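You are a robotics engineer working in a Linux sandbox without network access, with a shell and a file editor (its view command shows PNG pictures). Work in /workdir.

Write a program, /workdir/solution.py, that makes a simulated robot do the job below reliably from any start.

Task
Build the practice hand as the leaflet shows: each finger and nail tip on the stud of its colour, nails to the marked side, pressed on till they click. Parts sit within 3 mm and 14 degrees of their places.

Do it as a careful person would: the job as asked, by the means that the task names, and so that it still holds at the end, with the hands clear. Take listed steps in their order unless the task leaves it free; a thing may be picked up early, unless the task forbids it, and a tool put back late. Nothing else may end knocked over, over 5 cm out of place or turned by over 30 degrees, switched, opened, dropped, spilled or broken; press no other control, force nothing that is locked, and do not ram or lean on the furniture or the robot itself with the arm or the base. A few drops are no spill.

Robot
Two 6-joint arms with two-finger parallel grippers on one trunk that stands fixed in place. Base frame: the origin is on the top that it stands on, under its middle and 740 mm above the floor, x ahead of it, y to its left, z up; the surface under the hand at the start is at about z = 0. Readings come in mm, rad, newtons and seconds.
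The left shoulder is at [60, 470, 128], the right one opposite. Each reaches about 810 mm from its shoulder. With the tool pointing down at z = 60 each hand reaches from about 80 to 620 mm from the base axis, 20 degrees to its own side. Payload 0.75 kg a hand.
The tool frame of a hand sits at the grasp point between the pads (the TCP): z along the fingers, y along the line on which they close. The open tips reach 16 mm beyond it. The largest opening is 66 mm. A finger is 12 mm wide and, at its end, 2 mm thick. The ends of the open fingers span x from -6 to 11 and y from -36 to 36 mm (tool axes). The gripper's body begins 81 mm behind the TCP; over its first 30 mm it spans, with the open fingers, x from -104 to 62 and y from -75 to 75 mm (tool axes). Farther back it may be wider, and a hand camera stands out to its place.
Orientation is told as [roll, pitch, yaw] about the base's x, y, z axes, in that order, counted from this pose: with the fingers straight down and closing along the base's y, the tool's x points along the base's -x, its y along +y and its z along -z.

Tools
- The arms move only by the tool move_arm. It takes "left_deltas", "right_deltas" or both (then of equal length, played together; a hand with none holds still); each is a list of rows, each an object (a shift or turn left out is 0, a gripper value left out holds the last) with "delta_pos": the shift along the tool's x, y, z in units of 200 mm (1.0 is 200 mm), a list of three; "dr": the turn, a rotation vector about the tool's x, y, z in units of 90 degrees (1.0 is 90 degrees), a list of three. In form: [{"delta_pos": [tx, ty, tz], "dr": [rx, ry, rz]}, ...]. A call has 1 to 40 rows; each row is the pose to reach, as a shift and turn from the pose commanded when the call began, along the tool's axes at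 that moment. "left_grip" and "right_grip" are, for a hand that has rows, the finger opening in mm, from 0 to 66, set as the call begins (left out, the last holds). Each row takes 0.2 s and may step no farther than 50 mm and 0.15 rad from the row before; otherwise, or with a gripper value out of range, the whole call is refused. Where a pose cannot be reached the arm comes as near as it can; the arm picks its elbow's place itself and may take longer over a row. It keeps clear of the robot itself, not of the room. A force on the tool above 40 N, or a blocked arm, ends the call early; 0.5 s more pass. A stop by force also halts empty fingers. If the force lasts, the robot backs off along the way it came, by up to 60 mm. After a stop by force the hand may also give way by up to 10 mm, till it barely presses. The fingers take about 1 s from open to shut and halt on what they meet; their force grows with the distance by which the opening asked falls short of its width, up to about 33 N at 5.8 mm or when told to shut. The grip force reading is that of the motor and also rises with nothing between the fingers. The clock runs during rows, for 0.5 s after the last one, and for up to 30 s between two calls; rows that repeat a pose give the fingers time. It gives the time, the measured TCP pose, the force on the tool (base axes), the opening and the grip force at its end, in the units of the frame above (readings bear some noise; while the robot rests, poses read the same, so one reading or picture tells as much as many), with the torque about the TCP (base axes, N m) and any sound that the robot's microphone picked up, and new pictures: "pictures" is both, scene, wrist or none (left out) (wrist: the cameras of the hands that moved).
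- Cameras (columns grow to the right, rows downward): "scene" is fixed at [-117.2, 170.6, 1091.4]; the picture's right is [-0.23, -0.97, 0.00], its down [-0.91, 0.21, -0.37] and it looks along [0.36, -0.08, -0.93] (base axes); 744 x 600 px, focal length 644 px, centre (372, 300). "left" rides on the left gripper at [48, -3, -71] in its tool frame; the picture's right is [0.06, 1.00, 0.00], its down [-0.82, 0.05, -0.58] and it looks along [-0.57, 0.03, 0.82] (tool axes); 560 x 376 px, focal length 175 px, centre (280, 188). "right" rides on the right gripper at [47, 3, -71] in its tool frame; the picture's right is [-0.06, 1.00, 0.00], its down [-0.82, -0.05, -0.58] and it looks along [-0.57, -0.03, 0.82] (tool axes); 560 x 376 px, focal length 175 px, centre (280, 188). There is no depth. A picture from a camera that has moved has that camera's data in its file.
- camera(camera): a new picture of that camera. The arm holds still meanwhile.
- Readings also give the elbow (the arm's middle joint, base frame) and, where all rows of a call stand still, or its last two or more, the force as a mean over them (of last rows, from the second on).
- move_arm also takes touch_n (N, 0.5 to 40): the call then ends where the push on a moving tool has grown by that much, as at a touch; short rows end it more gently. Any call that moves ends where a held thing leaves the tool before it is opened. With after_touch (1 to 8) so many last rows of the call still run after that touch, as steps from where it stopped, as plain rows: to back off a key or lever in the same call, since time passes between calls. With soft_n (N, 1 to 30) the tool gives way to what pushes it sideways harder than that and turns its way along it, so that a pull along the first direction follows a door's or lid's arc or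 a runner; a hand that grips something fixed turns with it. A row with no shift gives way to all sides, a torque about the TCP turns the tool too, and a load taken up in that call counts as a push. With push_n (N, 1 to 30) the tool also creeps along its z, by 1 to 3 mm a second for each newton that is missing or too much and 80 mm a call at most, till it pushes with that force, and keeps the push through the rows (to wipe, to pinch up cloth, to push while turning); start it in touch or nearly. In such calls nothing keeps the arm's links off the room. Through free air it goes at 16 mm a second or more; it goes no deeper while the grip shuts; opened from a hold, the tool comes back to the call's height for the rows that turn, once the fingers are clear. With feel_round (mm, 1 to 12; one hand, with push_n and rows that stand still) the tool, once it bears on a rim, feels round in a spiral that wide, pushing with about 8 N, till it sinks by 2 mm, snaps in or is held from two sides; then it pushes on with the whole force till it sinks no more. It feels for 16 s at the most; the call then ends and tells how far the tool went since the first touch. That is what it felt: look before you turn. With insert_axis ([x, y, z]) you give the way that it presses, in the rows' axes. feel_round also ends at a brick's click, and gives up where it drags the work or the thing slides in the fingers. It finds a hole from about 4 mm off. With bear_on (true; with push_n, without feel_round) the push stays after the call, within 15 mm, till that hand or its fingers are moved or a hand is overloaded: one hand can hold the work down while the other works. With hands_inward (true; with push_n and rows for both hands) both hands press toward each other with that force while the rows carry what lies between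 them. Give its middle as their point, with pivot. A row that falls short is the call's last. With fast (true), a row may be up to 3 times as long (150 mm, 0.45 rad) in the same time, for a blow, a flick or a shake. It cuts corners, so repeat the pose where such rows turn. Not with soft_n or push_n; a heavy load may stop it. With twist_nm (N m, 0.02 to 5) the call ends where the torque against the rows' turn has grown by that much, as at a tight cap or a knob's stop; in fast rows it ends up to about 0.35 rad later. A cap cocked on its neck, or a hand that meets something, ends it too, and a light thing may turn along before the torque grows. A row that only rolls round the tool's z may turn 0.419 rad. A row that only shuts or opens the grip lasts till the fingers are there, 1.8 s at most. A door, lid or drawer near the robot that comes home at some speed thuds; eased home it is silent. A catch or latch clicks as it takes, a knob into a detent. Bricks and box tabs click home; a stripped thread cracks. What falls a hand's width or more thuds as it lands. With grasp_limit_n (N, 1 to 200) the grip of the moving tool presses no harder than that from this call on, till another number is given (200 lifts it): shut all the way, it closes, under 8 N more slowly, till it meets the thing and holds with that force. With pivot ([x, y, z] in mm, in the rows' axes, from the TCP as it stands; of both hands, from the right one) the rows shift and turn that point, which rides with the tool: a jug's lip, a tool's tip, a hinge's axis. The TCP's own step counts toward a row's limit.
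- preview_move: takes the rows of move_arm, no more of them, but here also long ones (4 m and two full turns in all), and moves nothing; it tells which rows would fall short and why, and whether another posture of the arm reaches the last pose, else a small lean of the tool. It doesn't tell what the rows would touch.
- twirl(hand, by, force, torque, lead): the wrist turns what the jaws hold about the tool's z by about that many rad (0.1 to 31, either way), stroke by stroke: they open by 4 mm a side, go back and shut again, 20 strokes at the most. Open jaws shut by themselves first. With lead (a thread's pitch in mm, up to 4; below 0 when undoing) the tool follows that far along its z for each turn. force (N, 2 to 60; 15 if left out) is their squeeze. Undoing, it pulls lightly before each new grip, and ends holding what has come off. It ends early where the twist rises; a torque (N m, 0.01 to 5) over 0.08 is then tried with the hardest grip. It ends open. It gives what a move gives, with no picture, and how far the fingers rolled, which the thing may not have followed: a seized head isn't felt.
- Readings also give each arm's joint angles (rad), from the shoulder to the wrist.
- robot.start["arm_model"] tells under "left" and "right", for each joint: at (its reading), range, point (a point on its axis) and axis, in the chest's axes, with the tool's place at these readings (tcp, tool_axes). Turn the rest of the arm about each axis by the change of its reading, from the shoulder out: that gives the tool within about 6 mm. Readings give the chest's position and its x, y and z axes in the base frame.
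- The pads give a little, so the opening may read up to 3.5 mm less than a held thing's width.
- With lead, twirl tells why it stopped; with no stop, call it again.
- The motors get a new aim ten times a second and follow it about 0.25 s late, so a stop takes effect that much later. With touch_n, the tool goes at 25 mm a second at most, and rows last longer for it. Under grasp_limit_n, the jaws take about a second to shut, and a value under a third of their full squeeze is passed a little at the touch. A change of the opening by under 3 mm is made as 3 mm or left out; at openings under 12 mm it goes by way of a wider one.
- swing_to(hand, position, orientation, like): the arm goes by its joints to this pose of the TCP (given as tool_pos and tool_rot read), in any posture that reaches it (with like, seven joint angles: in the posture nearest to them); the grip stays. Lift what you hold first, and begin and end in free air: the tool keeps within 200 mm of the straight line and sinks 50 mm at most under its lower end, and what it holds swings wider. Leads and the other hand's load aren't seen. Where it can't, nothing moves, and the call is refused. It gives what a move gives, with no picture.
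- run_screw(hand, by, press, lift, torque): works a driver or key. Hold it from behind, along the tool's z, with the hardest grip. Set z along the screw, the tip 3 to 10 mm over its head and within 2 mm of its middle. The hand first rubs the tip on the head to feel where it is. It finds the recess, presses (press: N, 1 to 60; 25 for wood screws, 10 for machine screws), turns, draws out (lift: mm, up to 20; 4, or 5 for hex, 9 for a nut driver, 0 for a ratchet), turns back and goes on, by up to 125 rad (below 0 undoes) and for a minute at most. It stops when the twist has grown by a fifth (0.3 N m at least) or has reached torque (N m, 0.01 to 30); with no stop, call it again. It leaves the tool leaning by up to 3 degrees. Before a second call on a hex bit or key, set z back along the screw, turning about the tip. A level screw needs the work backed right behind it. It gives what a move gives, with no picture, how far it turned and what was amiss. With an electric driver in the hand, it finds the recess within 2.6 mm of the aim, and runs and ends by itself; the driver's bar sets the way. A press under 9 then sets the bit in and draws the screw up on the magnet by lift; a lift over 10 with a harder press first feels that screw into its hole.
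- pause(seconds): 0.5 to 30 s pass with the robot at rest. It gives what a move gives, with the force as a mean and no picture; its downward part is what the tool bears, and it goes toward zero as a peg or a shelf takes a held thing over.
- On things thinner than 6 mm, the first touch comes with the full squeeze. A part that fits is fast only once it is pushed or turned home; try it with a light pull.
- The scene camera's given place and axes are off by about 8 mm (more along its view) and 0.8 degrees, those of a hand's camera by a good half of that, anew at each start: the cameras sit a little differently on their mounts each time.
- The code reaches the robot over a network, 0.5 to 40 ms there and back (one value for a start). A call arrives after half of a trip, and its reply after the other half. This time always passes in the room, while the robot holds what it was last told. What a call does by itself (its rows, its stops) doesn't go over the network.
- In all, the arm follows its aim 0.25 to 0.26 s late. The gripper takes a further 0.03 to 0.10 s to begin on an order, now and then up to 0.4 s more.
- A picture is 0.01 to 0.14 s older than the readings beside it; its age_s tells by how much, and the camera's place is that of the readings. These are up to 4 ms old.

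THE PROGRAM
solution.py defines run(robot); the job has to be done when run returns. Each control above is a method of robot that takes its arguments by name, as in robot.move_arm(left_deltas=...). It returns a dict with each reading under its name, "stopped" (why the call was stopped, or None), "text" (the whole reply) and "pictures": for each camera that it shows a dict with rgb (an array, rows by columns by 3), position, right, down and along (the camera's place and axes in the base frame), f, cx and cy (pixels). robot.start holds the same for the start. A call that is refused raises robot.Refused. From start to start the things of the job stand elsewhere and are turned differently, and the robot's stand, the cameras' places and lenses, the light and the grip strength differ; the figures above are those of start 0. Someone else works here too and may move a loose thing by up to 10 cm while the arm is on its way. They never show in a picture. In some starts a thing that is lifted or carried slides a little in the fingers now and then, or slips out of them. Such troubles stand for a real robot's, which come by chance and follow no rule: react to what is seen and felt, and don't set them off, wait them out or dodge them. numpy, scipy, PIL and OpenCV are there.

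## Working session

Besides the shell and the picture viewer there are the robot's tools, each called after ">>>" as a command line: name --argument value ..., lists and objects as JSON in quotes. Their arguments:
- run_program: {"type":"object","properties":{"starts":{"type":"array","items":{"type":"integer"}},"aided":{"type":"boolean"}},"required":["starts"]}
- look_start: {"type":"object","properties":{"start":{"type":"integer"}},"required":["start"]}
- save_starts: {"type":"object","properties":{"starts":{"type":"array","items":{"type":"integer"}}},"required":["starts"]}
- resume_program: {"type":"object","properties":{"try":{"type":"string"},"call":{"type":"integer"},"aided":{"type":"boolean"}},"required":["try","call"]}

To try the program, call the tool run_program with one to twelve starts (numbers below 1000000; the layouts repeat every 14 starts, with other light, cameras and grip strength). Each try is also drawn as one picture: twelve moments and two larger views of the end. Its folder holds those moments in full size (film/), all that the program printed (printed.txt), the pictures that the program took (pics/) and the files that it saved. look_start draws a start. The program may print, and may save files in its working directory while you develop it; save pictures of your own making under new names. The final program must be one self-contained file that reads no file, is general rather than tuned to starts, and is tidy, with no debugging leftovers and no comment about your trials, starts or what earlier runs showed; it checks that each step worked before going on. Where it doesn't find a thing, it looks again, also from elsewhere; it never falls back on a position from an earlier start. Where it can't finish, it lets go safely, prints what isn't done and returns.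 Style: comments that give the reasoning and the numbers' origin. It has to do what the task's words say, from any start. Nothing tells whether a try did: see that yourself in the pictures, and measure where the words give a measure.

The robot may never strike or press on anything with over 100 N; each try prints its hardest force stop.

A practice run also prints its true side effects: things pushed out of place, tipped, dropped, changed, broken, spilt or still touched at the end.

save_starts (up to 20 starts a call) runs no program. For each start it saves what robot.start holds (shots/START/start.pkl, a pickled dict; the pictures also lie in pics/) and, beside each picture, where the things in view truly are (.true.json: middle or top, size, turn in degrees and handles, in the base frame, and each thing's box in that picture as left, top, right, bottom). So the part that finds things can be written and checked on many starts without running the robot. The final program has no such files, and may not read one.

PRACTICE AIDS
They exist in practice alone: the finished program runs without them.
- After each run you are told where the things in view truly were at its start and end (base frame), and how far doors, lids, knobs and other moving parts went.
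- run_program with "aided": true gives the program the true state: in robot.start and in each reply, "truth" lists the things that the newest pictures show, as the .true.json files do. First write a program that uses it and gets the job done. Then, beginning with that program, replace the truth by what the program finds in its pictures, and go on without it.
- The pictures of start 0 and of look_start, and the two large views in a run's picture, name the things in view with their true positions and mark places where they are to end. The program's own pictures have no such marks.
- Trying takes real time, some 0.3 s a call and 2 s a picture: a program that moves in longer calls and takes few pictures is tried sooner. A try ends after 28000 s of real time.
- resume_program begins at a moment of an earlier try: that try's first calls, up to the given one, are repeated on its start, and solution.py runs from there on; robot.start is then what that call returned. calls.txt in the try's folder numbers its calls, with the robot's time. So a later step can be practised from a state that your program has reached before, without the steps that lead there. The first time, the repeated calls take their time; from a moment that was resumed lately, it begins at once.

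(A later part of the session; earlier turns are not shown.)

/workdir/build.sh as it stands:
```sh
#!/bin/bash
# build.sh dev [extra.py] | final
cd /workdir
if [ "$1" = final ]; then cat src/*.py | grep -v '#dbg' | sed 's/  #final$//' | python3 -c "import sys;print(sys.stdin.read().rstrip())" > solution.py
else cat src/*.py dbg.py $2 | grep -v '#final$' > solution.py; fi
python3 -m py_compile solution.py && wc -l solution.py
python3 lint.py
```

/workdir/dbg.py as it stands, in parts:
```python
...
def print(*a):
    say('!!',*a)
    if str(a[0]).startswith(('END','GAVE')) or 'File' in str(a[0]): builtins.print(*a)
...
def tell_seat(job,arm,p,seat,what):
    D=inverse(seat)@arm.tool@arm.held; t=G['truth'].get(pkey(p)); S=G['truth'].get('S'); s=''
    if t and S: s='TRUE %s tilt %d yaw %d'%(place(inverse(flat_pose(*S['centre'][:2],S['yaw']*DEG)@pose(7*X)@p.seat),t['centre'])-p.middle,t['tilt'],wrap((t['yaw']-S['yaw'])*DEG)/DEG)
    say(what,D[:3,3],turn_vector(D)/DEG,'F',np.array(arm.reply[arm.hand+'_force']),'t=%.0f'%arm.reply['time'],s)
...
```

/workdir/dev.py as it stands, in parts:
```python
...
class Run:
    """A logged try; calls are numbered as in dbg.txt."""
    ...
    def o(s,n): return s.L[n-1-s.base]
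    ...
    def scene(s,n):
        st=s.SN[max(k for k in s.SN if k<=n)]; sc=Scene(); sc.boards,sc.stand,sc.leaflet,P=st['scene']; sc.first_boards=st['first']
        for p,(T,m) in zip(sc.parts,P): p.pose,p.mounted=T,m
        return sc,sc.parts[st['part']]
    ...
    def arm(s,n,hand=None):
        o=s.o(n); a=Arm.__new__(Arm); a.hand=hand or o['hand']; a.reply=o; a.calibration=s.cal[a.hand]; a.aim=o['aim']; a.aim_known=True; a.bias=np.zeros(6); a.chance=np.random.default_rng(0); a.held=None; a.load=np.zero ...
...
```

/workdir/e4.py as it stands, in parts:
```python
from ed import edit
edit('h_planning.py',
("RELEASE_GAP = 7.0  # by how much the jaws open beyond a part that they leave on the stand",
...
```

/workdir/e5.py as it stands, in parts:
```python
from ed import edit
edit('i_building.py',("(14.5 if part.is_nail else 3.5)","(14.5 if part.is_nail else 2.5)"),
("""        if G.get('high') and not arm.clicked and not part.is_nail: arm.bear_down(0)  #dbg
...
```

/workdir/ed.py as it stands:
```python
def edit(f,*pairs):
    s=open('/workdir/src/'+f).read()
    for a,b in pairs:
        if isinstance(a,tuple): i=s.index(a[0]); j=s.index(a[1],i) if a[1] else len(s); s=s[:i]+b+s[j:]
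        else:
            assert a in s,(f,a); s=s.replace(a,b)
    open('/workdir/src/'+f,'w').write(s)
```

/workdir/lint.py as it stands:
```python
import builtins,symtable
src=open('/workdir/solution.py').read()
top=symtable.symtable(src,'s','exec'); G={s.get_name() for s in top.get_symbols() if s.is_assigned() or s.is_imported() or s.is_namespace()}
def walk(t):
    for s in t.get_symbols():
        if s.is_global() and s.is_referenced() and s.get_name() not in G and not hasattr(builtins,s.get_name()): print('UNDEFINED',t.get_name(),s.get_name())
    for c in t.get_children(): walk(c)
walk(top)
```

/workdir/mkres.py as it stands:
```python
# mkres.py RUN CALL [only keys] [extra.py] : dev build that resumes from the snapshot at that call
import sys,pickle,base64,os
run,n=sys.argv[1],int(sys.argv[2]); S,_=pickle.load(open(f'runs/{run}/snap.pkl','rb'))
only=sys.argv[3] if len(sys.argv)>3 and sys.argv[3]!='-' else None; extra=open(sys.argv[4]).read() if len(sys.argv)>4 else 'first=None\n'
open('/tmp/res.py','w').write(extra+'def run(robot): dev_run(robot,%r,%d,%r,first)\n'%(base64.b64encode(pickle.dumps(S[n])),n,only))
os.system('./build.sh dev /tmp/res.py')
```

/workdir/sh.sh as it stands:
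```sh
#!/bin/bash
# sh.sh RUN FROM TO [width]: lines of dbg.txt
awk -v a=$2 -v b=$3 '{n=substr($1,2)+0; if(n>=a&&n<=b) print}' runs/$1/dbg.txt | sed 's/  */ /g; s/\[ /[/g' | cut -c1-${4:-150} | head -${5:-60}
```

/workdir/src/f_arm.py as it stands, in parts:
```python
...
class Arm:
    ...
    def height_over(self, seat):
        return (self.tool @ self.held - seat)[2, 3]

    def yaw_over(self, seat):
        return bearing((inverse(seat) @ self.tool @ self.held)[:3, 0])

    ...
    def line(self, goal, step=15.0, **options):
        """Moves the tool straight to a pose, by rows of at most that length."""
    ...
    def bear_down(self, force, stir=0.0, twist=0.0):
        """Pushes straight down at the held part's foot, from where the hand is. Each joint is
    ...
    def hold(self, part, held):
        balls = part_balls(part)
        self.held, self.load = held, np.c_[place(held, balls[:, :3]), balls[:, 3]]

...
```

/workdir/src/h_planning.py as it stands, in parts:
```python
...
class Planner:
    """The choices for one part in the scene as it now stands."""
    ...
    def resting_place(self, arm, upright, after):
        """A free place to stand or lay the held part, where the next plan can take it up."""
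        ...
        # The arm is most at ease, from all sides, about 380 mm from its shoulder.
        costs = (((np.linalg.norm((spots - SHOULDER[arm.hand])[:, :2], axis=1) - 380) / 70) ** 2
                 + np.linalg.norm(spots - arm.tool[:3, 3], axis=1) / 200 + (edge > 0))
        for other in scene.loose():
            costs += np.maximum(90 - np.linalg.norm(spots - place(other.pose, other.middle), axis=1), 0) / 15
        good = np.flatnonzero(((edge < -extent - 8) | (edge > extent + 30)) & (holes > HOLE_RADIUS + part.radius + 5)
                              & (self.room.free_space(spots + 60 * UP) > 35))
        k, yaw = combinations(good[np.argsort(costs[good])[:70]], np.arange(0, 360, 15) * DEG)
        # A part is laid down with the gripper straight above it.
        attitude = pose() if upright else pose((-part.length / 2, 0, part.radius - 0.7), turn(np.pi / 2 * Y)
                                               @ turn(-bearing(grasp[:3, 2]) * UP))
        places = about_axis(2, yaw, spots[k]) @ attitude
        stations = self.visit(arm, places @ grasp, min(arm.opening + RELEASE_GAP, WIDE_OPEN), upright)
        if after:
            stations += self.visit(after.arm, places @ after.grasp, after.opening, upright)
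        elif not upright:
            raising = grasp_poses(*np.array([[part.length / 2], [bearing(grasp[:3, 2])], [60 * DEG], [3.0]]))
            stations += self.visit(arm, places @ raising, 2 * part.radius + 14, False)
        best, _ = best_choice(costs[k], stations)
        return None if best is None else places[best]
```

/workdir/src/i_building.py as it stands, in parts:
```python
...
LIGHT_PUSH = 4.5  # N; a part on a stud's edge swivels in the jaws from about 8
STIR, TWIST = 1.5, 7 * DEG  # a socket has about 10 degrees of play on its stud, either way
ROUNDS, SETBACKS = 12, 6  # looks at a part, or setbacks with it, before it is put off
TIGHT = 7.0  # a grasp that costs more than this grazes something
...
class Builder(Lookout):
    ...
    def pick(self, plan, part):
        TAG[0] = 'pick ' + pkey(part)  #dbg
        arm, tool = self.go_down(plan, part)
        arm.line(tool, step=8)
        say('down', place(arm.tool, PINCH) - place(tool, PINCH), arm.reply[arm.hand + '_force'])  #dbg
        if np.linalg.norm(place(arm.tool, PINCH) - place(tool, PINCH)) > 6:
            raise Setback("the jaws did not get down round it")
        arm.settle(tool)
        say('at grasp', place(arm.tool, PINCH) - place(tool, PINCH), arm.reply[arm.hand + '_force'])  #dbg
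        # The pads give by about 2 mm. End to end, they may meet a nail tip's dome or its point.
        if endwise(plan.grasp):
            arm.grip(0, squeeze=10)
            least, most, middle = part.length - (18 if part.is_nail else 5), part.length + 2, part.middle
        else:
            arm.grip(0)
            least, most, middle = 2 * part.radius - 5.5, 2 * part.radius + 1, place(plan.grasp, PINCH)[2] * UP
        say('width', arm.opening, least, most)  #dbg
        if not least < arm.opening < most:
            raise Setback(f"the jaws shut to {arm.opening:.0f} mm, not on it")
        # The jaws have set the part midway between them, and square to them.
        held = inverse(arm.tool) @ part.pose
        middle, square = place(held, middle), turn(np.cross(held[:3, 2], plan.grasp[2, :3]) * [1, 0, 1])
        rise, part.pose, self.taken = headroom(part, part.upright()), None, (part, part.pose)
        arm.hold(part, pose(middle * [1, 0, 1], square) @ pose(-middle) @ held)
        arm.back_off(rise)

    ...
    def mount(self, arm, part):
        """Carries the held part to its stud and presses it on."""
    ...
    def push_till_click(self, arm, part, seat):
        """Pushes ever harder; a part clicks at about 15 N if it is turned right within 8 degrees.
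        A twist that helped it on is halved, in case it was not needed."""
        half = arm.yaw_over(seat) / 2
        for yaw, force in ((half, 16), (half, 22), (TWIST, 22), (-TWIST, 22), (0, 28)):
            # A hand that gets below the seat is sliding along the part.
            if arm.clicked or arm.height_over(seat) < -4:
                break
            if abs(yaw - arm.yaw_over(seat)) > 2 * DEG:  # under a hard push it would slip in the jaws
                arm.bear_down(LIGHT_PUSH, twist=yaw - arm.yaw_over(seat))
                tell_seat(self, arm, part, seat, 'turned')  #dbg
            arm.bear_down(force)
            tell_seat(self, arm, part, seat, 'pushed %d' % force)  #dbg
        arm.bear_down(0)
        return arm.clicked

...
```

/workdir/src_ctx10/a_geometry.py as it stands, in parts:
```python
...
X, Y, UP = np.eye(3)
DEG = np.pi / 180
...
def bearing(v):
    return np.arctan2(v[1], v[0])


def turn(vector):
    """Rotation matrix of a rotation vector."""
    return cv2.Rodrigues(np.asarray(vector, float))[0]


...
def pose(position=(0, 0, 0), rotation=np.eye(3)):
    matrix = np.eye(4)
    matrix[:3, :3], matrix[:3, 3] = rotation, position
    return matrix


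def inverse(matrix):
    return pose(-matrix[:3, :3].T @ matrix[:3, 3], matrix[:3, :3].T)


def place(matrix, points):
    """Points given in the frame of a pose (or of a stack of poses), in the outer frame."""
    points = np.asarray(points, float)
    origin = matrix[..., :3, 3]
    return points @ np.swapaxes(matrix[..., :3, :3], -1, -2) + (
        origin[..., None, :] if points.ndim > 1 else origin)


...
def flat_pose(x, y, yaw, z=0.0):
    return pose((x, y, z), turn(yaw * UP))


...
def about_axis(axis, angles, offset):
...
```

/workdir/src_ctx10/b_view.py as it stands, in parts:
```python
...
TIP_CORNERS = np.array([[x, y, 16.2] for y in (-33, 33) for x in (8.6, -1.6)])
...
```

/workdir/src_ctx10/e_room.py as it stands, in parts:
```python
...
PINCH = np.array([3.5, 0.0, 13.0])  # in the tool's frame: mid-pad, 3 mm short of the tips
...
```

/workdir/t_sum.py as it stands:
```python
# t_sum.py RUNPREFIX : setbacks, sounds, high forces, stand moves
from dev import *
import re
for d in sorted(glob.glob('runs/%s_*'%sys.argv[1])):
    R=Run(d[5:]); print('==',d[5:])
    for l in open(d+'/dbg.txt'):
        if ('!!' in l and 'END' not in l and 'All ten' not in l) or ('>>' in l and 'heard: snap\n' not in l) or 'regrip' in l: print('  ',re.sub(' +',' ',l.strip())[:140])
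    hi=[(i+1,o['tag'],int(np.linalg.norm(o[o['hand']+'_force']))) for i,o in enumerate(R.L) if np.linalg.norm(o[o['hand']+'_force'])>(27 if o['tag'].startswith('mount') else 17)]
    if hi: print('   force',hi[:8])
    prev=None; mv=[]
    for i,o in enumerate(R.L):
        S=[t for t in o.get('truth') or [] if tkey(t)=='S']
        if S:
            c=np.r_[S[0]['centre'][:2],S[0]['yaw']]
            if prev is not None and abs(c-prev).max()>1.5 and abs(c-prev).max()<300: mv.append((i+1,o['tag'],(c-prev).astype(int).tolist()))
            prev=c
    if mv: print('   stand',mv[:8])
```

```bash
cd /workdir && export OMP_NUM_THREADS=1 OPENBLAS_NUM_THREADS=1; cat > t_tmp.py <<'EOF'
from ed import edit
edit('i_building.py', ("""STIR, TWIST = 1.5, 7 * DEG  # a socket has about 10 degrees of play on its stud, either way
""", """STIR, TWIST = 1.5, 7 * DEG  # how far a part that will not go on is stirred, and twisted either way
SWEEP = 10 * DEG  # the twist that squares a part on its stud; more would brush its neighbour
"""), (("""        \"\"\"Pushes ever harder; a part clicks at about 15 N if it is turned right within 8 degrees.""", """        arm.bear_down(0)
        return arm.clicked"""), """        \"\"\"Squares a part on its stud, and pushes ever harder; it clicks at about 15 N.

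        It may have spun in the jaws unseen, would click even 15 degrees off, and cannot be turned
        afterwards. But the stud's flat stops it at 18 degrees, where the jaws slip on it. So
        after a twist of 10 degrees either way, it is 8 degrees off at the most.
        \"\"\"
        middle = arm.yaw_over(seat) / 2  # a twist that helped it on may not have been needed
        for yaw in middle + np.array([SWEEP, -SWEEP, 0]):
            arm.bear_down(0, twist=yaw - arm.yaw_over(seat))
            tell_seat(self, arm, part, seat, 'turned')  #dbg
        for force in (16, 22, 28):
            # A hand that gets below the seat is sliding along the part.
            if arm.clicked or arm.height_over(seat) < -4:
                break
            arm.bear_down(force)
            tell_seat(self, arm, part, seat, 'pushed %d' % force)  #dbg
"""))
EOF
cat ed.py; python3 t_tmp.py; grep -n -A26 "def push_till_click" src/i_building.py
cat > t_tmp.py <<'EOF'
from dev import *
say=lambda *a:None
R=Run('030_start58'); sc,p=R.scene(729)
for n in (729,748):
    a=R.arm(n); held=R.o(n)['held']; a.hold(p,held); p.pose=None
    g=inverse(held); print(n,'grasp z',g[:3,2],'pinch',place(g,PINCH),'tips',place(g,TIP_CORNERS*[1,.2,1]).round(1).tolist())
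    att=pose((-p.length/2,0,p.radius-0.7),turn(np.pi/2*Y)@turn(-bearing(g[:3,2])*UP))
    print('  tip z',place(att@g,TIP_CORNERS*[1,.45,1])[:,2], Planner(sc,p).resting_place(a,False,None) is not None)
EOF
python3 t_tmp.py
```

```text
def edit(f,*pairs):
    s=open('/workdir/src/'+f).read()
    for a,b in pairs:
        if isinstance(a,tuple): i=s.index(a[0]); j=s.index(a[1],i) if a[1] else len(s); s=s[:i]+b+s[j:]
        else:
            assert a in s,(f,a); s=s.replace(a,b)
    open('/workdir/src/'+f,'w').write(s)
326:    def push_till_click(self, arm, part, seat):
327-        """Squares a part on its stud, and pushes ever harder; it clicks at about 15 N.
328-
329-        It may have spun in the jaws unseen, would click even 15 degrees off, and cannot be turned
330-        afterwards. But the stud's flat stops it at 18 degrees, where the jaws slip on it. So
331-        after a twist of 10 degrees either way, it is 8 degrees off at the most.
332-        """
333-        middle = arm.yaw_over(seat) / 2  # a twist that helped it on may not have been needed
334-        for yaw in middle + np.array([SWEEP, -SWEEP, 0]):
335-            arm.bear_down(0, twist=yaw - arm.yaw_over(seat))
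336-            tell_seat(self, arm, part, seat, 'turned')  #dbg
337-        for force in (16, 22, 28):
338-            # A hand that gets below the seat is sliding along the part.
339-            if arm.clicked or arm.height_over(seat) < -4:
340-                break
341-            arm.bear_down(force)
342-            tell_seat(self, arm, part, seat, 'pushed %d' % force)  #dbg
343-        arm.bear_down(0)
344-        return arm.clicked
345-
346-    def regrip(self, arm, part, seat, grasp):
347-        """Takes another hold on a part that stands on its stud."""
348-        arm.release(2 * part.radius + RELEASE_GAP)
349-        arm.line(seat @ grasp, step=8)
350-        arm.settle(seat @ grasp)
351-        arm.grip(0)
352-        arm.hold(part, inverse(grasp))
729 grasp z [0.95 0.16 0.26] pinch [ 2.07  0.35 11.83] tips [[2.7, 7.2, 17.6], [5.3, 7.6, 7.7], [4.9, -5.9, 17.6], [7.5, -5.4, 7.7]]
  tip z [ 2.41 -0.19  2.41 -0.19] False
748 grasp z [0.95 0.19 0.26] pinch [ 1.19  0.24 10.54] tips [[1.6, 7.1, 16.3], [4.2, 7.6, 6.4], [4.3, -5.9, 16.3], [6.8, -5.3, 6.4]]
  tip z [3.29 0.69 3.29 0.69] True
```

```bash
cd /workdir && export OMP_NUM_THREADS=1 OPENBLAS_NUM_THREADS=1; cat > t_tmp.py <<'EOF'
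from ed import edit
edit('h_planning.py', ("""        # A part is laid down with the gripper straight above it.
""", """        # A part is laid down with the gripper straight above it, and the fingertips just clear of the ground.
"""), ("""        places = about_axis(2, yaw, spots[k]) @ attitude
""", """        lift = max(1.2 - place(attitude @ grasp, TIP_CORNERS)[:, 2].min(), 0)
        places = about_axis(2, yaw, spots[k] + lift * UP) @ attitude
"""))
edit('i_building.py', ("""        arm.line(tool, step=8)
        say('down'""", """        arm.line(tool, step=8, touch_n=20)  # beside a board, a jaw may come down on its edge
        say('down'"""))
EOF
python3 t_tmp.py
cat > t_tmp.py <<'EOF'
from dev import *
say=lambda *a:None
R=Run('030_start58'); sc,p=R.scene(729)
for n in (729,748):
    a=R.arm(n); a.hold(p,R.o(n)['held']); p.pose=None
    print(n,Planner(sc,p).resting_place(a,False,None)[:3,3])
EOF
python3 t_tmp.py
cat > x_yaw.py <<'EOF'
def first(job,part):
    arm=job.arms[job.busy]; arm.hold(part,arm.held@flat_pose(0,0,SPUN*DEG))
    job.mount(arm,part)
    return True
SPUN=-21
EOF
python3 mkres.py 030_start69 150 - x_yaw.py
```

```text
729 [ 227.47 -129.1     7.69]
748 [ 227.47 -129.1     6.81]
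2351 solution.py
```

>>> resume_program --try "030_start69" --call 150 --aided true

```text
start 69: the program ran to its end; ended at 360 s after 33 calls; force stops 0; side effects: none; picture: runs/033_start69/film.png
truly, at the start (base frame, mm): practice hand stand middle [253.0, -2.0, 57.0], turned -134.0 degrees; practice thumb middle [294.0, 332.0, 10.0], turned -136.0 degrees; nail tip middle [231.0, -91.0, 9.0], turned -76.0 degrees; yellow banded finger middle [199.0, 202.0, 42.0], turned -57.0 degrees; nail tip middle [35.0, -208.0, 7.0], turned 177.0 degrees; green banded finger middle [242.0, 281.0, 47.0], turned -112.0 degrees; nail tip middle [251.0, -384.0, 7.0], turned -77.0 degrees; blue banded finger middle [82.0, 286.0, 44.0], turned -22.0 degrees; nail tip middle [305.0, -204.0, 19.0], turned 61.0 degrees; purple banded finger middle [232.0, 335.0, 8.0], turned -91.0 degrees; nail tip middle [105.0, -312.0, 6.0], turned 124.0 degrees; practice hand parts board middle [167.0, -219.0, 10.0], turned -93.0 degrees; towel middle [420.0, 779.0, 20.0], its own corners [[343.0, 677.0, 22.0], [397.0, 792.0, 2.0], [340.0, 905.0, 8.0], [535.0, 748.0, 3.0]], 36% lying open; practice hand parts board middle [161.0, 243.0, 10.0], turned -92.0 degrees
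truly, at the end (base frame, mm): practice hand stand middle [253.0, -1.0, 57.0], turned -133.0 degrees; practice thumb middle [292.0, 41.0, 90.0], turned -134.0 degrees; nail tip middle [231.0, -91.0, 9.0], turned -76.0 degrees; yellow banded finger middle [271.0, 19.0, 131.0], turned -125.0 degrees; nail tip middle [35.0, -208.0, 7.0], turned 177.0 degrees; nail tip middle [251.0, -384.0, 7.0], turned -77.0 degrees; blue banded finger middle [82.0, 287.0, 44.0], turned -22.0 degrees; nail tip middle [305.0, -204.0, 19.0], turned 61.0 degrees; nail tip middle [105.0, -312.0, 6.0], turned 124.0 degrees; practice hand leaflet middle [474.0, 17.0, 133.0], turned -94.0 degrees; practice hand parts board middle [167.0, -219.0, 10.0], turned -93.0 degrees; practice hand parts board middle [160.0, 244.0, 10.0], turned -92.0 degrees
END calls 33 real 39 cpu 2 mounted 2 failures 0
```

```bash
cd /workdir && ./sh.sh 033_start69 155 230 130 40 | sed 's/ t=[0-9]*//' | grep -v wiggle; sed -i 's/^SPUN=.*/SPUN=12/' x_yaw.py; python3 mkres.py 030_start69 150 - x_yaw.py
```

```text
#162 above [0.4 -0.5 12.1] [-0. -0. 0.] F [-0.1 0.6 -1.3] TRUE [0.6 0.5 11. ] tilt 0 yaw 15
#163 touch [0.7 0.4 11. ] [0.3 -0.1 -0.2] F [0.4 -1.1 9.2] TRUE [1.4 1.2 10. ] tilt 1 yaw 15
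#164 step [-0.2 -1.3 7.9] [0. 0.1 -0.3] F [-0.7 1.4 5.6] TRUE [-0.1 -0.2 8. ] tilt 0 yaw 15
#165 step [-0.3 -1.3 7.9] [0.1 0. -0.3] F [-1.7 2. 6.8] TRUE [-0.1 -0.2 8. ] tilt 0 yaw 15
#166 step [-0.3 -1.3 7.9] [0.1 0. -0.3] F [-0.5 1.7 6.7] TRUE [-0.1 -0.2 8. ] tilt 0 yaw 15
#167 aim [0.4 -0.4 0. ]
#169 above [-0.4 0.1 13. ] [0.2 0.3 -0. ] F [-2. 5. -1.1] TRUE [-0.1 1.2 13. ] tilt 0 yaw 15
#170 touch [0.9 1.2 10. ] [0.6 -0.4 0. ] F [0.5 -1.9 5.7] TRUE [1.4 2.6 10. ] tilt 0 yaw 15
#171 step [0.9 1.2 10. ] [0.8 -0.5 0.1] F [1.9 -3.1 12.4] TRUE [1.4 2.6 10. ] tilt 1 yaw 15
#172 step [0.8 1.1 10. ] [0.9 -0.6 0.1] F [0.7 1. 7.4] TRUE [0.7 1.9 10. ] tilt 1 yaw 17
#173 step [-0. -1.2 8.2] [-0.2 -0.7 6.7] F [1.1 -2.8 10.6] TRUE [0.6 0.5 8. ] tilt 1 yaw 22
#174 step [-0.5 -2. 2.4] [0.2 0. -6.7] F [0.6 -3. 3.8] TRUE [-0.1 -0.2 2. ] tilt 1 yaw 9
#175 turned [-0.3 -0.6 2.4] [-0.9 -0.3 5.8] F [-0.2 2.9 -4.6] TRUE [-0.1 0.3 2. ] tilt 0 yaw 18
#176 turned [-0.3 -0.9 1.9] [0.5 0.3 -12.9] F [2.2 -4.2 1.4] TRUE [0.6 -0.5 2. ] tilt 1 yaw 0
#177 turned [-0.4 -1.1 1.9] [-0.2 0.1 -3.8] F [0.8 -1. -0.3] TRUE [0.6 -0.5 2. ] tilt 0 yaw 8
#178 >> left heard: snap
#178 pushed 16 [-0.4 -1.3 -0.1] [-0.3 0. -3.7] F [2.2 -3.5 17. ] TRUE [0.6 -0.5 0. ] tilt 0 yaw 9
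#181 MOUNTED Fy TRUE [0.6 -0.5 0. ] tilt 0 yaw 8 real
#183 overview 0.90 moved [-1.6 -0.6 0. ] 0.5 [251.7 -6.2 0. ] -133.1 ERR [-0.4 -0.5 0. ] -0.2
#183 !! END calls 33 real 39 cpu 2 mounted 2 failures 0
2351 solution.py
```

>>> resume_program --try "030_start69" --call 150 --aided true

```text
start 69: the program ran to its end; ended at 388 s after 53 calls; force stops 0; side effects: none; picture: runs/034_start69/film.png
truly, at the start (base frame, mm): practice hand stand middle [253.0, -2.0, 57.0], turned -134.0 degrees; practice thumb middle [294.0, 332.0, 10.0], turned -136.0 degrees; nail tip middle [231.0, -91.0, 9.0], turned -76.0 degrees; yellow banded finger middle [199.0, 202.0, 42.0], turned -57.0 degrees; nail tip middle [35.0, -208.0, 7.0], turned 177.0 degrees; green banded finger middle [242.0, 281.0, 47.0], turned -112.0 degrees; nail tip middle [251.0, -384.0, 7.0], turned -77.0 degrees; blue banded finger middle [82.0, 286.0, 44.0], turned -22.0 degrees; nail tip middle [305.0, -204.0, 19.0], turned 61.0 degrees; purple banded finger middle [232.0, 335.0, 8.0], turned -91.0 degrees; nail tip middle [105.0, -312.0, 6.0], turned 124.0 degrees; practice hand parts board middle [167.0, -219.0, 10.0], turned -93.0 degrees; towel middle [420.0, 779.0, 20.0], its own corners [[343.0, 677.0, 22.0], [397.0, 792.0, 2.0], [340.0, 905.0, 8.0], [535.0, 748.0, 3.0]], 36% lying open; practice hand parts board middle [161.0, 243.0, 10.0], turned -92.0 degrees
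truly, at the end (base frame, mm): practice hand stand middle [253.0, -2.0, 57.0], turned -134.0 degrees; practice thumb middle [293.0, 40.0, 90.0], turned -135.0 degrees; nail tip middle [231.0, -91.0, 9.0], turned -76.0 degrees; yellow banded finger middle [272.0, 18.0, 131.0], turned -143.0 degrees; nail tip middle [35.0, -208.0, 7.0], turned 177.0 degrees; green banded finger middle [242.0, 281.0, 47.0], turned -112.0 degrees; nail tip middle [251.0, -384.0, 7.0], turned -77.0 degrees; blue banded finger middle [82.0, 287.0, 44.0], turned -22.0 degrees; nail tip middle [305.0, -204.0, 19.0], turned 61.0 degrees; purple banded finger middle [232.0, 335.0, 8.0], turned -91.0 degrees; nail tip middle [105.0, -312.0, 6.0], turned 124.0 degrees; practice hand parts board middle [160.0, 244.0, 10.0], turned -92.0 degrees; practice hand leaflet middle [474.0, 17.0, 133.0], turned -94.0 degrees; practice hand parts board middle [167.0, -219.0, 10.0], turned -93.0 degrees
END calls 53 real 71 cpu 3 mounted 2 failures 0
```

```bash
cd /workdir && ./sh.sh 034_start69 155 230 130 40 | sed 's/ t=[0-9]*//' | grep -v wiggle
```

```text
#157 above [-0.3 0.2 13.7] [0.2 0.1 -0. ] F [4.3 -7.6 0.8] TRUE [-0.1 1.2 13. ] tilt 0 yaw -17
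#158 touch [0.2 -0. 10.4] [0.3 -0.2 -0.3] F [-0.5 1.2 5.2] TRUE [0.6 0.5 9. ] tilt 1 yaw -17
#159 step [-0.2 -0.8 9.3] [0.1 -0.2 -0.2] F [1.5 -3.9 11.5] TRUE [0.6 0.5 8. ] tilt 1 yaw -17
#160 step [-0.7 -1. 8.9] [-0. -0.1 -0.2] F [2.1 -2.2 11.1] TRUE [-0.1 -0.2 8. ] tilt 0 yaw -17
#161 aim [0. -0.8 0. ]
#163 above [-0. -0.3 13.2] [0. -0.1 -0. ] F [-2.9 5.7 -0.5] TRUE [1.4 1.2 12. ] tilt 0 yaw -17
#164 touch [-0.2 1.2 10.5] [0.3 -0.1 -0. ] F [0.7 -1.3 7.8] TRUE [1.4 2.6 10. ] tilt 0 yaw -17
#165 step [-0.3 0.9 10. ] [0.3 -0.1 -0. ] F [-1. 3.3 7.2] TRUE [0.7 1.9 10. ] tilt 0 yaw -17
#166 step [-0.4 0.6 10.3] [0.2 -0.1 -0. ] F [1.8 -2.5 11.3] TRUE [0.7 1.9 10. ] tilt 0 yaw -17
#167 step [-0.9 -1.4 8.3] [-0.7 0.2 6.9] F [0.4 0.1 8.9] TRUE [0.6 0.5 8. ] tilt 1 yaw -9
#168 step [-0.9 -1.8 8.6] [0.5 -0.2 -6.6] F [-0.2 -0.9 9.4] TRUE [-0.1 -0.2 8. ] tilt 1 yaw -22
#169 aim [1.6 0. 0. ]
#171 above [-0.6 -0.3 12.5] [-0.1 0. 0.3] F [-4. 7. -2.8] TRUE [-0.8 1.9 12. ] tilt 0 yaw -15
#172 touch [-0.4 0.8 10.1] [0.1 -0. 0.4] F [1.6 -2.1 10.2] TRUE [-0.7 3.3 10. ] tilt 0 yaw -15
#173 step [-0.3 0.3 10.2] [0.2 -0.1 0.2] F [-0.5 0.4 6.8] TRUE [-0.8 1.9 10. ] tilt 0 yaw -15
#174 step [-0.4 0.2 10.2] [0.2 -0.2 0.1] F [1.3 -4.6 12.7] TRUE [-0.8 1.9 10. ] tilt 0 yaw -15
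#175 step [-0.8 -0.3 10.1] [-0.5 -0.1 6.7] F [2.4 -3.5 12.1] TRUE [-0.8 1.9 10. ] tilt 1 yaw -9
#176 step [-0. -2.1 8.2] [0.2 -0.4 -6.9] F [1.1 -4.2 9.4] TRUE [-0.1 -0.2 8. ] tilt 1 yaw -22
#177 aim [-1.6 -0.8 0. ]
#178 above [0.4 -0.3 13.9] [0.3 0. -0.3] F [0.8 -0.5 -2.7] TRUE [2.7 -0.3 14. ] tilt 0 yaw -17
#179 touch [1.4 0.4 10.2] [0.2 -0.3 -0. ] F [-0.3 -2. 8.5] TRUE [3.5 0.4 10. ] tilt 0 yaw -17
#180 step [1.2 0. 10. ] [0.3 -0.4 0.1] F [-1.3 2.8 7.8] TRUE [3.5 0.4 10. ] tilt 1 yaw -15
#181 step [1.1 -0. 10. ] [0.3 -0.4 0.1] F [3.2 -4.3 11.9] TRUE [3.5 0.4 10. ] tilt 1 yaw -15
#182 step [0.9 -0.1 10. ] [-0.2 -0.5 6.8] F [2.1 -4.4 12.1] TRUE [3.5 0.4 10. ] tilt 1 yaw -9
#183 step [1.4 -1.3 10. ] [0.8 -0.7 -6.8] F [0.3 -2.1 9.9] TRUE [3.4 -1. 10. ] tilt 1 yaw -22
#184 aim [0.8 -1.6 0. ]
```

```bash
cd /workdir; ./build.sh dev
```

```text
2345 solution.py
```

>>> run_program --starts '[71,72,73,74,77,78]' --aided true

```text
start 71: the program ran to its end; ended at 1335 s after 736 calls; force stops 0; side effects: none; picture: runs/035_start71/film.png
truly, at the start (base frame, mm): practice hand stand middle [175.0, 3.0, 57.0], turned 150.0 degrees; practice thumb middle [354.0, 197.0, 10.0], turned 6.0 degrees; nail tip middle [312.0, -266.0, 9.0], turned 166.0 degrees; yellow banded finger middle [209.0, 154.0, 8.0], turned -98.0 degrees; nail tip middle [163.0, -110.0, 9.0], turned -89.0 degrees; green banded finger middle [15.0, 262.0, 9.0], turned 160.0 degrees; nail tip middle [307.0, -315.0, 9.0], turned 32.0 degrees; blue banded finger middle [156.0, 128.0, 8.0], turned 59.0 degrees; nail tip middle [187.0, -218.0, 34.0], turned 52.0 degrees; purple banded finger middle [37.0, 224.0, 8.0], turned 180.0 degrees; nail tip middle [122.0, -285.0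, 33.0], turned -84.0 degrees; practice hand parts board middle [176.0, -258.0, 10.0], turned -104.0 degrees; practice hand parts board middle [165.0, 253.0, 10.0], turned -90.0 degrees; practice hand leaflet middle [456.0, 131.0, 133.0], turned -100.0 degrees
truly, at the end (base frame, mm): practice hand stand middle [175.0, 4.0, 57.0], turned 150.0 degrees; practice thumb middle [224.0, -26.0, 90.0], turned 145.0 degrees; nail tip middle [225.0, -25.0, 121.0], turned 151.0 degrees; yellow banded finger middle [198.0, -10.0, 131.0], turned 151.0 degrees; nail tip middle [198.0, -10.0, 167.0], turned 147.0 degrees; green banded finger middle [178.0, 1.0, 136.0], turned 146.0 degrees; nail tip middle [178.0, 2.0, 177.0], turned 148.0 degrees; blue banded finger middle [158.0, 13.0, 133.0], turned 145.0 degrees; nail tip middle [159.0, 13.0, 171.0], turned 150.0 degrees; purple banded finger middle [139.0, 25.0, 126.0], turned 151.0 degrees; nail tip middle [138.0, 25.0, 156.0], turned 149.0 degrees; practice hand parts board middle [158.0, -261.0, 10.0], turned -104.0 degrees; practice hand parts board middle [181.0, 243.0, 10.0], turned -90.0 degrees; practice hand leaflet middle [456.0, 131.0, 133.0], turned -100.0 degrees
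END calls 736 real 1323 cpu 177 mounted 10 failures 0

start 72: the program ran to its end; ended at 1474 s after 782 calls; force stops 0; side effects: none; picture: runs/035_start72/film.png
truly, at the start (base frame, mm): practice hand stand middle [147.0, -27.0, 57.0], turned -82.0 degrees; practice thumb middle [63.0, 184.0, 35.0], turned -96.0 degrees; nail tip middle [5.0, -204.0, 8.0], turned 11.0 degrees; yellow banded finger middle [51.0, 112.0, 8.0], turned -87.0 degrees; nail tip middle [54.0, -220.0, 34.0], turned -93.0 degrees; green banded finger middle [196.0, 251.0, 47.0], turned -116.0 degrees; nail tip middle [119.0, -170.0, 8.0], turned 101.0 degrees; blue banded finger middle [-14.0, 283.0, 8.0], turned -18.0 degrees; nail tip middle [227.0, -170.0, 7.0], turned 95.0 degrees; nail tip middle [-20.0, -296.0, 6.0], turned 157.0 degrees; towel middle [370.0, 729.0, 20.0], its own corners [[293.0, 627.0, 22.0], [347.0, 742.0, 2.0], [290.0, 855.0, 8.0], [485.0, 698.0, 3.0]], 36% lying open; practice hand parts board middle [132.0, -265.0, 10.0], turned -93.0 degrees; practice hand leaflet middle [419.0, -73.0, 133.0], turned -93.0 degrees; tray middle [120.0, 717.0, 11.0], turned -90.0 degrees; practice hand parts board middle [112.0, 219.0, 10.0], turned -96.0 degrees
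truly, at the end (base frame, mm): practice hand stand middle [147.0, -26.0, 57.0], turned -82.0 degrees; practice thumb middle [139.0, 31.0, 90.0], turned -84.0 degrees; nail tip middle [139.0, 31.0, 121.0], turned -80.0 degrees; yellow banded finger middle [143.0, 1.0, 131.0], turned -82.0 degrees; nail tip middle [143.0, 1.0, 168.0], turned -85.0 degrees; green banded finger middle [146.0, -22.0, 136.0], turned -84.0 degrees; nail tip middle [146.0, -22.0, 177.0], turned -83.0 degrees; blue banded finger middle [150.0, -45.0, 133.0], turned -82.0 degrees; nail tip middle [149.0, -45.0, 171.0], turned -86.0 degrees; purple banded finger middle [153.0, -68.0, 126.0], turned -81.0 degrees; nail tip middle [153.0, -68.0, 156.0], turned -77.0 degrees; practice hand parts board middle [132.0, -277.0, 10.0], turned -97.0 degrees; practice hand parts board middle [124.0, 216.0, 10.0], turned -98.0 degrees; practice hand leaflet middle [419.0, -73.0, 133.0], turned -93.0 degrees
END calls 782 real 1408 cpu 202 mounted 10 failures 0

start 73: the program ran to its end; ended at 1440 s after 747 calls; force stops 1, the hardest at 51 N; side effects: none; picture: runs/035_start73/film.png
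truly, at the start (base frame, mm): practice hand stand middle [257.0, 44.0, 57.0], turned -116.0 degrees; practice thumb middle [295.0, 300.0, 10.0], turned -169.0 degrees; nail tip middle [273.0, -346.0, 10.0], turned 136.0 degrees; yellow banded finger middle [208.0, 205.0, 42.0], turned -53.0 degrees; green banded finger middle [245.0, 286.0, 47.0], turned -108.0 degrees; nail tip middle [154.0, -126.0, 7.0], turned -77.0 degrees; blue banded finger middle [28.0, 197.0, 8.0], turned -173.0 degrees; nail tip middle [228.0, -177.0, 34.0], turned -156.0 degrees; purple banded finger middle [125.0, 203.0, 37.0], turned -111.0 degrees; nail tip middle [203.0, -127.0, 6.0], turned -98.0 degrees; towel middle [420.0, 779.0, 20.0], its own corners [[342.0, 677.0, 22.0], [396.0, 792.0, 2.0], [340.0, 905.0, 8.0], [535.0, 748.0, 3.0]], 36% lying open; practice hand parts board middle [166.0, 244.0, 10.0], turned -88.0 degrees; practice hand parts board middle [156.0, -229.0, 10.0], turned -81.0 degrees; practice hand leaflet middle [486.0, 78.0, 133.0], turned -81.0 degrees
truly, at the end (base frame, mm): practice hand stand middle [187.0, 57.0, 57.0], turned -113.0 degrees; practice thumb middle [210.0, 110.0, 90.0], turned -110.0 degrees; nail tip middle [210.0, 110.0, 121.0], turned -112.0 degrees; yellow banded finger middle [198.0, 82.0, 131.0], turned -119.0 degrees; nail tip middle [198.0, 82.0, 167.0], turned -115.0 degrees; green banded finger middle [189.0, 61.0, 136.0], turned -115.0 degrees; nail tip middle [189.0, 61.0, 177.0], turned -113.0 degrees; blue banded finger middle [180.0, 39.0, 133.0], turned -112.0 degrees; nail tip middle [180.0, 39.0, 171.0], turned -116.0 degrees; purple banded finger middle [171.0, 18.0, 126.0], turned -118.0 degrees; nail tip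 middle [171.0, 18.0, 156.0], turned -113.0 degrees; practice hand parts board middle [155.0, -243.0, 10.0], turned -80.0 degrees; practice hand parts board middle [153.0, 244.0, 10.0], turned -84.0 degrees; practice hand leaflet middle [486.0, 78.0, 133.0], turned -81.0 degrees
END calls 747 real 1413 cpu 210 mounted 10 failures 1

start 74: the program ran to its end; ended at 1429 s after 779 calls; force stops 0; side effects: none; picture: runs/035_start74/film.png
truly, at the start (base frame, mm): practice hand stand middle [167.0, 33.0, 57.0], turned -71.0 degrees; practice thumb middle [79.0, 137.0, 10.0], turned -123.0 degrees; nail tip middle [205.0, -257.0, 36.0], turned -120.0 degrees; yellow banded finger middle [136.0, 351.0, 8.0], turned 84.0 degrees; nail tip middle [132.0, -96.0, 7.0], turned -62.0 degrees; green banded finger middle [248.0, 274.0, 47.0], turned -119.0 degrees; nail tip middle [220.0, -122.0, 7.0], turned 121.0 degrees; blue banded finger middle [25.0, 288.0, 16.0], turned 99.0 degrees; nail tip middle [198.0, -319.0, 7.0], turned -51.0 degrees; purple banded finger middle [114.0, 214.0, 37.0], turned -54.0 degrees; nail tip middle [122.0, -320.0, 6.0], turned -99.0 degrees; practice hand parts board middle [162.0, 247.0, 10.0], turned -99.0 degrees; practice hand parts board middle [165.0, -217.0, 10.0], turned -90.0 degrees
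truly, at the end (base frame, mm): practice hand stand middle [166.0, 32.0, 57.0], turned -71.0 degrees; practice thumb middle [147.0, 87.0, 90.0], turned -72.0 degrees; nail tip middle [147.0, 86.0, 121.0], turned -71.0 degrees; yellow banded finger middle [157.0, 58.0, 131.0], turned -70.0 degrees; nail tip middle [157.0, 58.0, 167.0], turned -71.0 degrees; green banded finger middle [165.0, 36.0, 136.0], turned -72.0 degrees; nail tip middle [165.0, 36.0, 177.0], turned -71.0 degrees; blue banded finger middle [173.0, 15.0, 133.0], turned -71.0 degrees; nail tip middle [172.0, 15.0, 171.0], turned -71.0 degrees; purple banded finger middle [180.0, -7.0, 126.0], turned -74.0 degrees; nail tip middle [180.0, -7.0, 156.0], turned -70.0 degrees; practice hand parts board middle [158.0, 231.0, 10.0], turned -98.0 degrees; practice hand parts board middle [167.0, -192.0, 10.0], turned -91.0 degrees; practice hand leaflet middle [489.0, -89.0, 133.0], turned -106.0 degrees
END calls 779 real 1372 cpu 209 mounted 10 failures 1

start 77: the program ran to its end; ended at 1391 s after 747 calls; force stops 0; side effects: none; picture: runs/035_start77/film.png
truly, at the start (base frame, mm): practice hand stand middle [199.0, 25.0, 57.0], turned -104.0 degrees; practice thumb middle [112.0, 202.0, 35.0], turned -94.0 degrees; nail tip middle [303.0, -284.0, 8.0], turned -5.0 degrees; yellow banded finger middle [264.0, 325.0, 8.0], turned 89.0 degrees; nail tip middle [268.0, -112.0, 7.0], turned 79.0 degrees; green banded finger middle [242.0, 272.0, 47.0], turned -114.0 degrees; nail tip middle [26.0, -211.0, 8.0], turned 158.0 degrees; blue banded finger middle [24.0, 196.0, 8.0], turned -19.0 degrees; nail tip middle [180.0, -340.0, 8.0], turned -81.0 degrees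; purple banded finger middle [128.0, 336.0, 7.0], turned 95.0 degrees; nail tip middle [162.0, -177.0, 33.0], turned -65.0 degrees; towel middle [420.0, 779.0, 20.0], its own corners [[343.0, 677.0, 22.0], [397.0, 792.0, 2.0], [340.0, 905.0, 8.0], [535.0, 748.0, 3.0]], 36% lying open; practice hand parts board middle [160.0, 238.0, 10.0], turned -94.0 degrees; practice hand parts board middle [165.0, -217.0, 10.0], turned -90.0 degrees
truly, at the end (base frame, mm): practice hand stand middle [199.0, 26.0, 57.0], turned -102.0 degrees; practice thumb middle [212.0, 82.0, 90.0], turned -101.0 degrees; nail tip middle [211.0, 82.0, 121.0], turned -101.0 degrees; yellow banded finger middle [205.0, 53.0, 131.0], turned -104.0 degrees; nail tip middle [205.0, 53.0, 167.0], turned -100.0 degrees; green banded finger middle [200.0, 30.0, 136.0], turned -104.0 degrees; nail tip middle [200.0, 31.0, 177.0], turned -102.0 degrees; blue banded finger middle [195.0, 8.0, 133.0], turned -100.0 degrees; nail tip middle [195.0, 7.0, 171.0], turned -100.0 degrees; purple banded finger middle [190.0, -15.0, 126.0], turned -103.0 degrees; nail tip middle [190.0, -15.0, 156.0], turned -102.0 degrees; practice hand parts board middle [171.0, 219.0, 10.0], turned -93.0 degrees; practice hand parts board middle [154.0, -214.0, 10.0], turned -95.0 degrees
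END calls 747 real 1319 cpu 190 mounted 10 failures 0

start 78: the program ran to its end; ended at 1550 s after 777 calls; force stops 0; side effects: none; picture: runs/035_start78/film.png
truly, at the start (base frame, mm): practice hand stand middle [148.0, 6.0, 57.0], turned -100.0 degrees; practice thumb middle [20.0, 213.0, 35.0], turned -90.0 degrees; nail tip middle [105.0, -257.0, 36.0], turned -120.0 degrees; yellow banded finger middle [105.0, 213.0, 42.0], turned -55.0 degrees; nail tip middle [199.0, -183.0, 7.0], turned 12.0 degrees; green banded finger middle [126.0, 349.0, 9.0], turned -99.0 degrees; nail tip middle [111.0, -311.0, 9.0], turned 93.0 degrees; blue banded finger middle [55.0, 352.0, 8.0], turned 94.0 degrees; nail tip middle [137.0, -78.0, 7.0], turned 94.0 degrees; purple banded finger middle [210.0, 196.0, 7.0], turned -14.0 degrees; nail tip middle [118.0, -113.0, 6.0], turned 78.0 degrees; towel middle [320.0, 779.0, 20.0], its own corners [[242.0, 677.0, 22.0], [296.0, 792.0, 2.0], [240.0, 905.0, 8.0], [435.0, 748.0, 3.0]], 36% lying open; practice hand parts board middle [65.0, -217.0, 10.0], turned -90.0 degrees; practice hand leaflet middle [381.0, 72.0, 133.0], turned -102.0 degrees; practice hand parts board middle [65.0, 253.0, 10.0], turned -90.0 degrees
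truly, at the end (base frame, mm): practice hand stand middle [148.0, 7.0, 57.0], turned -99.0 degrees; practice thumb middle [157.0, 64.0, 90.0], turned -101.0 degrees; nail tip middle [157.0, 64.0, 121.0], turned -97.0 degrees; yellow banded finger middle [152.0, 33.0, 131.0], turned -104.0 degrees; nail tip middle [152.0, 34.0, 167.0], turned -99.0 degrees; green banded finger middle [148.0, 11.0, 136.0], turned -99.0 degrees; nail tip middle [148.0, 11.0, 177.0], turned -101.0 degrees; blue banded finger middle [145.0, -12.0, 133.0], turned -89.0 degrees; nail tip middle [144.0, -12.0, 171.0], turned -96.0 degrees; purple banded finger middle [141.0, -35.0, 126.0], turned -102.0 degrees; nail tip middle [141.0, -35.0, 156.0], turned -102.0 degrees; practice hand leaflet middle [381.0, 72.0, 133.0], turned -102.0 degrees; practice hand parts board middle [65.0, 236.0, 10.0], turned -90.0 degrees; practice hand parts board middle [63.0, -224.0, 10.0], turned -96.0 degrees
END calls 777 real 1507 cpu 253 mounted 10 failures 0
```

```bash
cd /workdir && python3 t_sum.py 035 | head -120; ls runs | tail -8
```

```text
== 035_start71
== 035_start72
== 035_start73
   #121 !! The red finger: the stand is not where it was.
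   #123 >> left stopped in row 17 : the force on the tool passed its limit at 51 N (the readings are from after the stop)
   #123 !! While setting the red finger down: the left arm stopped in row 17 (left hand): the force on the tool passed its limit at 51 N (the r
   #125 !! While setting the red finger down: there is no place to set it down.
   stand [(55, '', [-69, 13, 3])]
== 035_start74
   #505 !! The green nail tip: the jaws did not get down round it.
== 035_start77
   force [(416, 'slide', 23)]
== 035_start78
033_start69
034_start69
035_start71
035_start72
035_start73
035_start74
035_start77
035_start78
```

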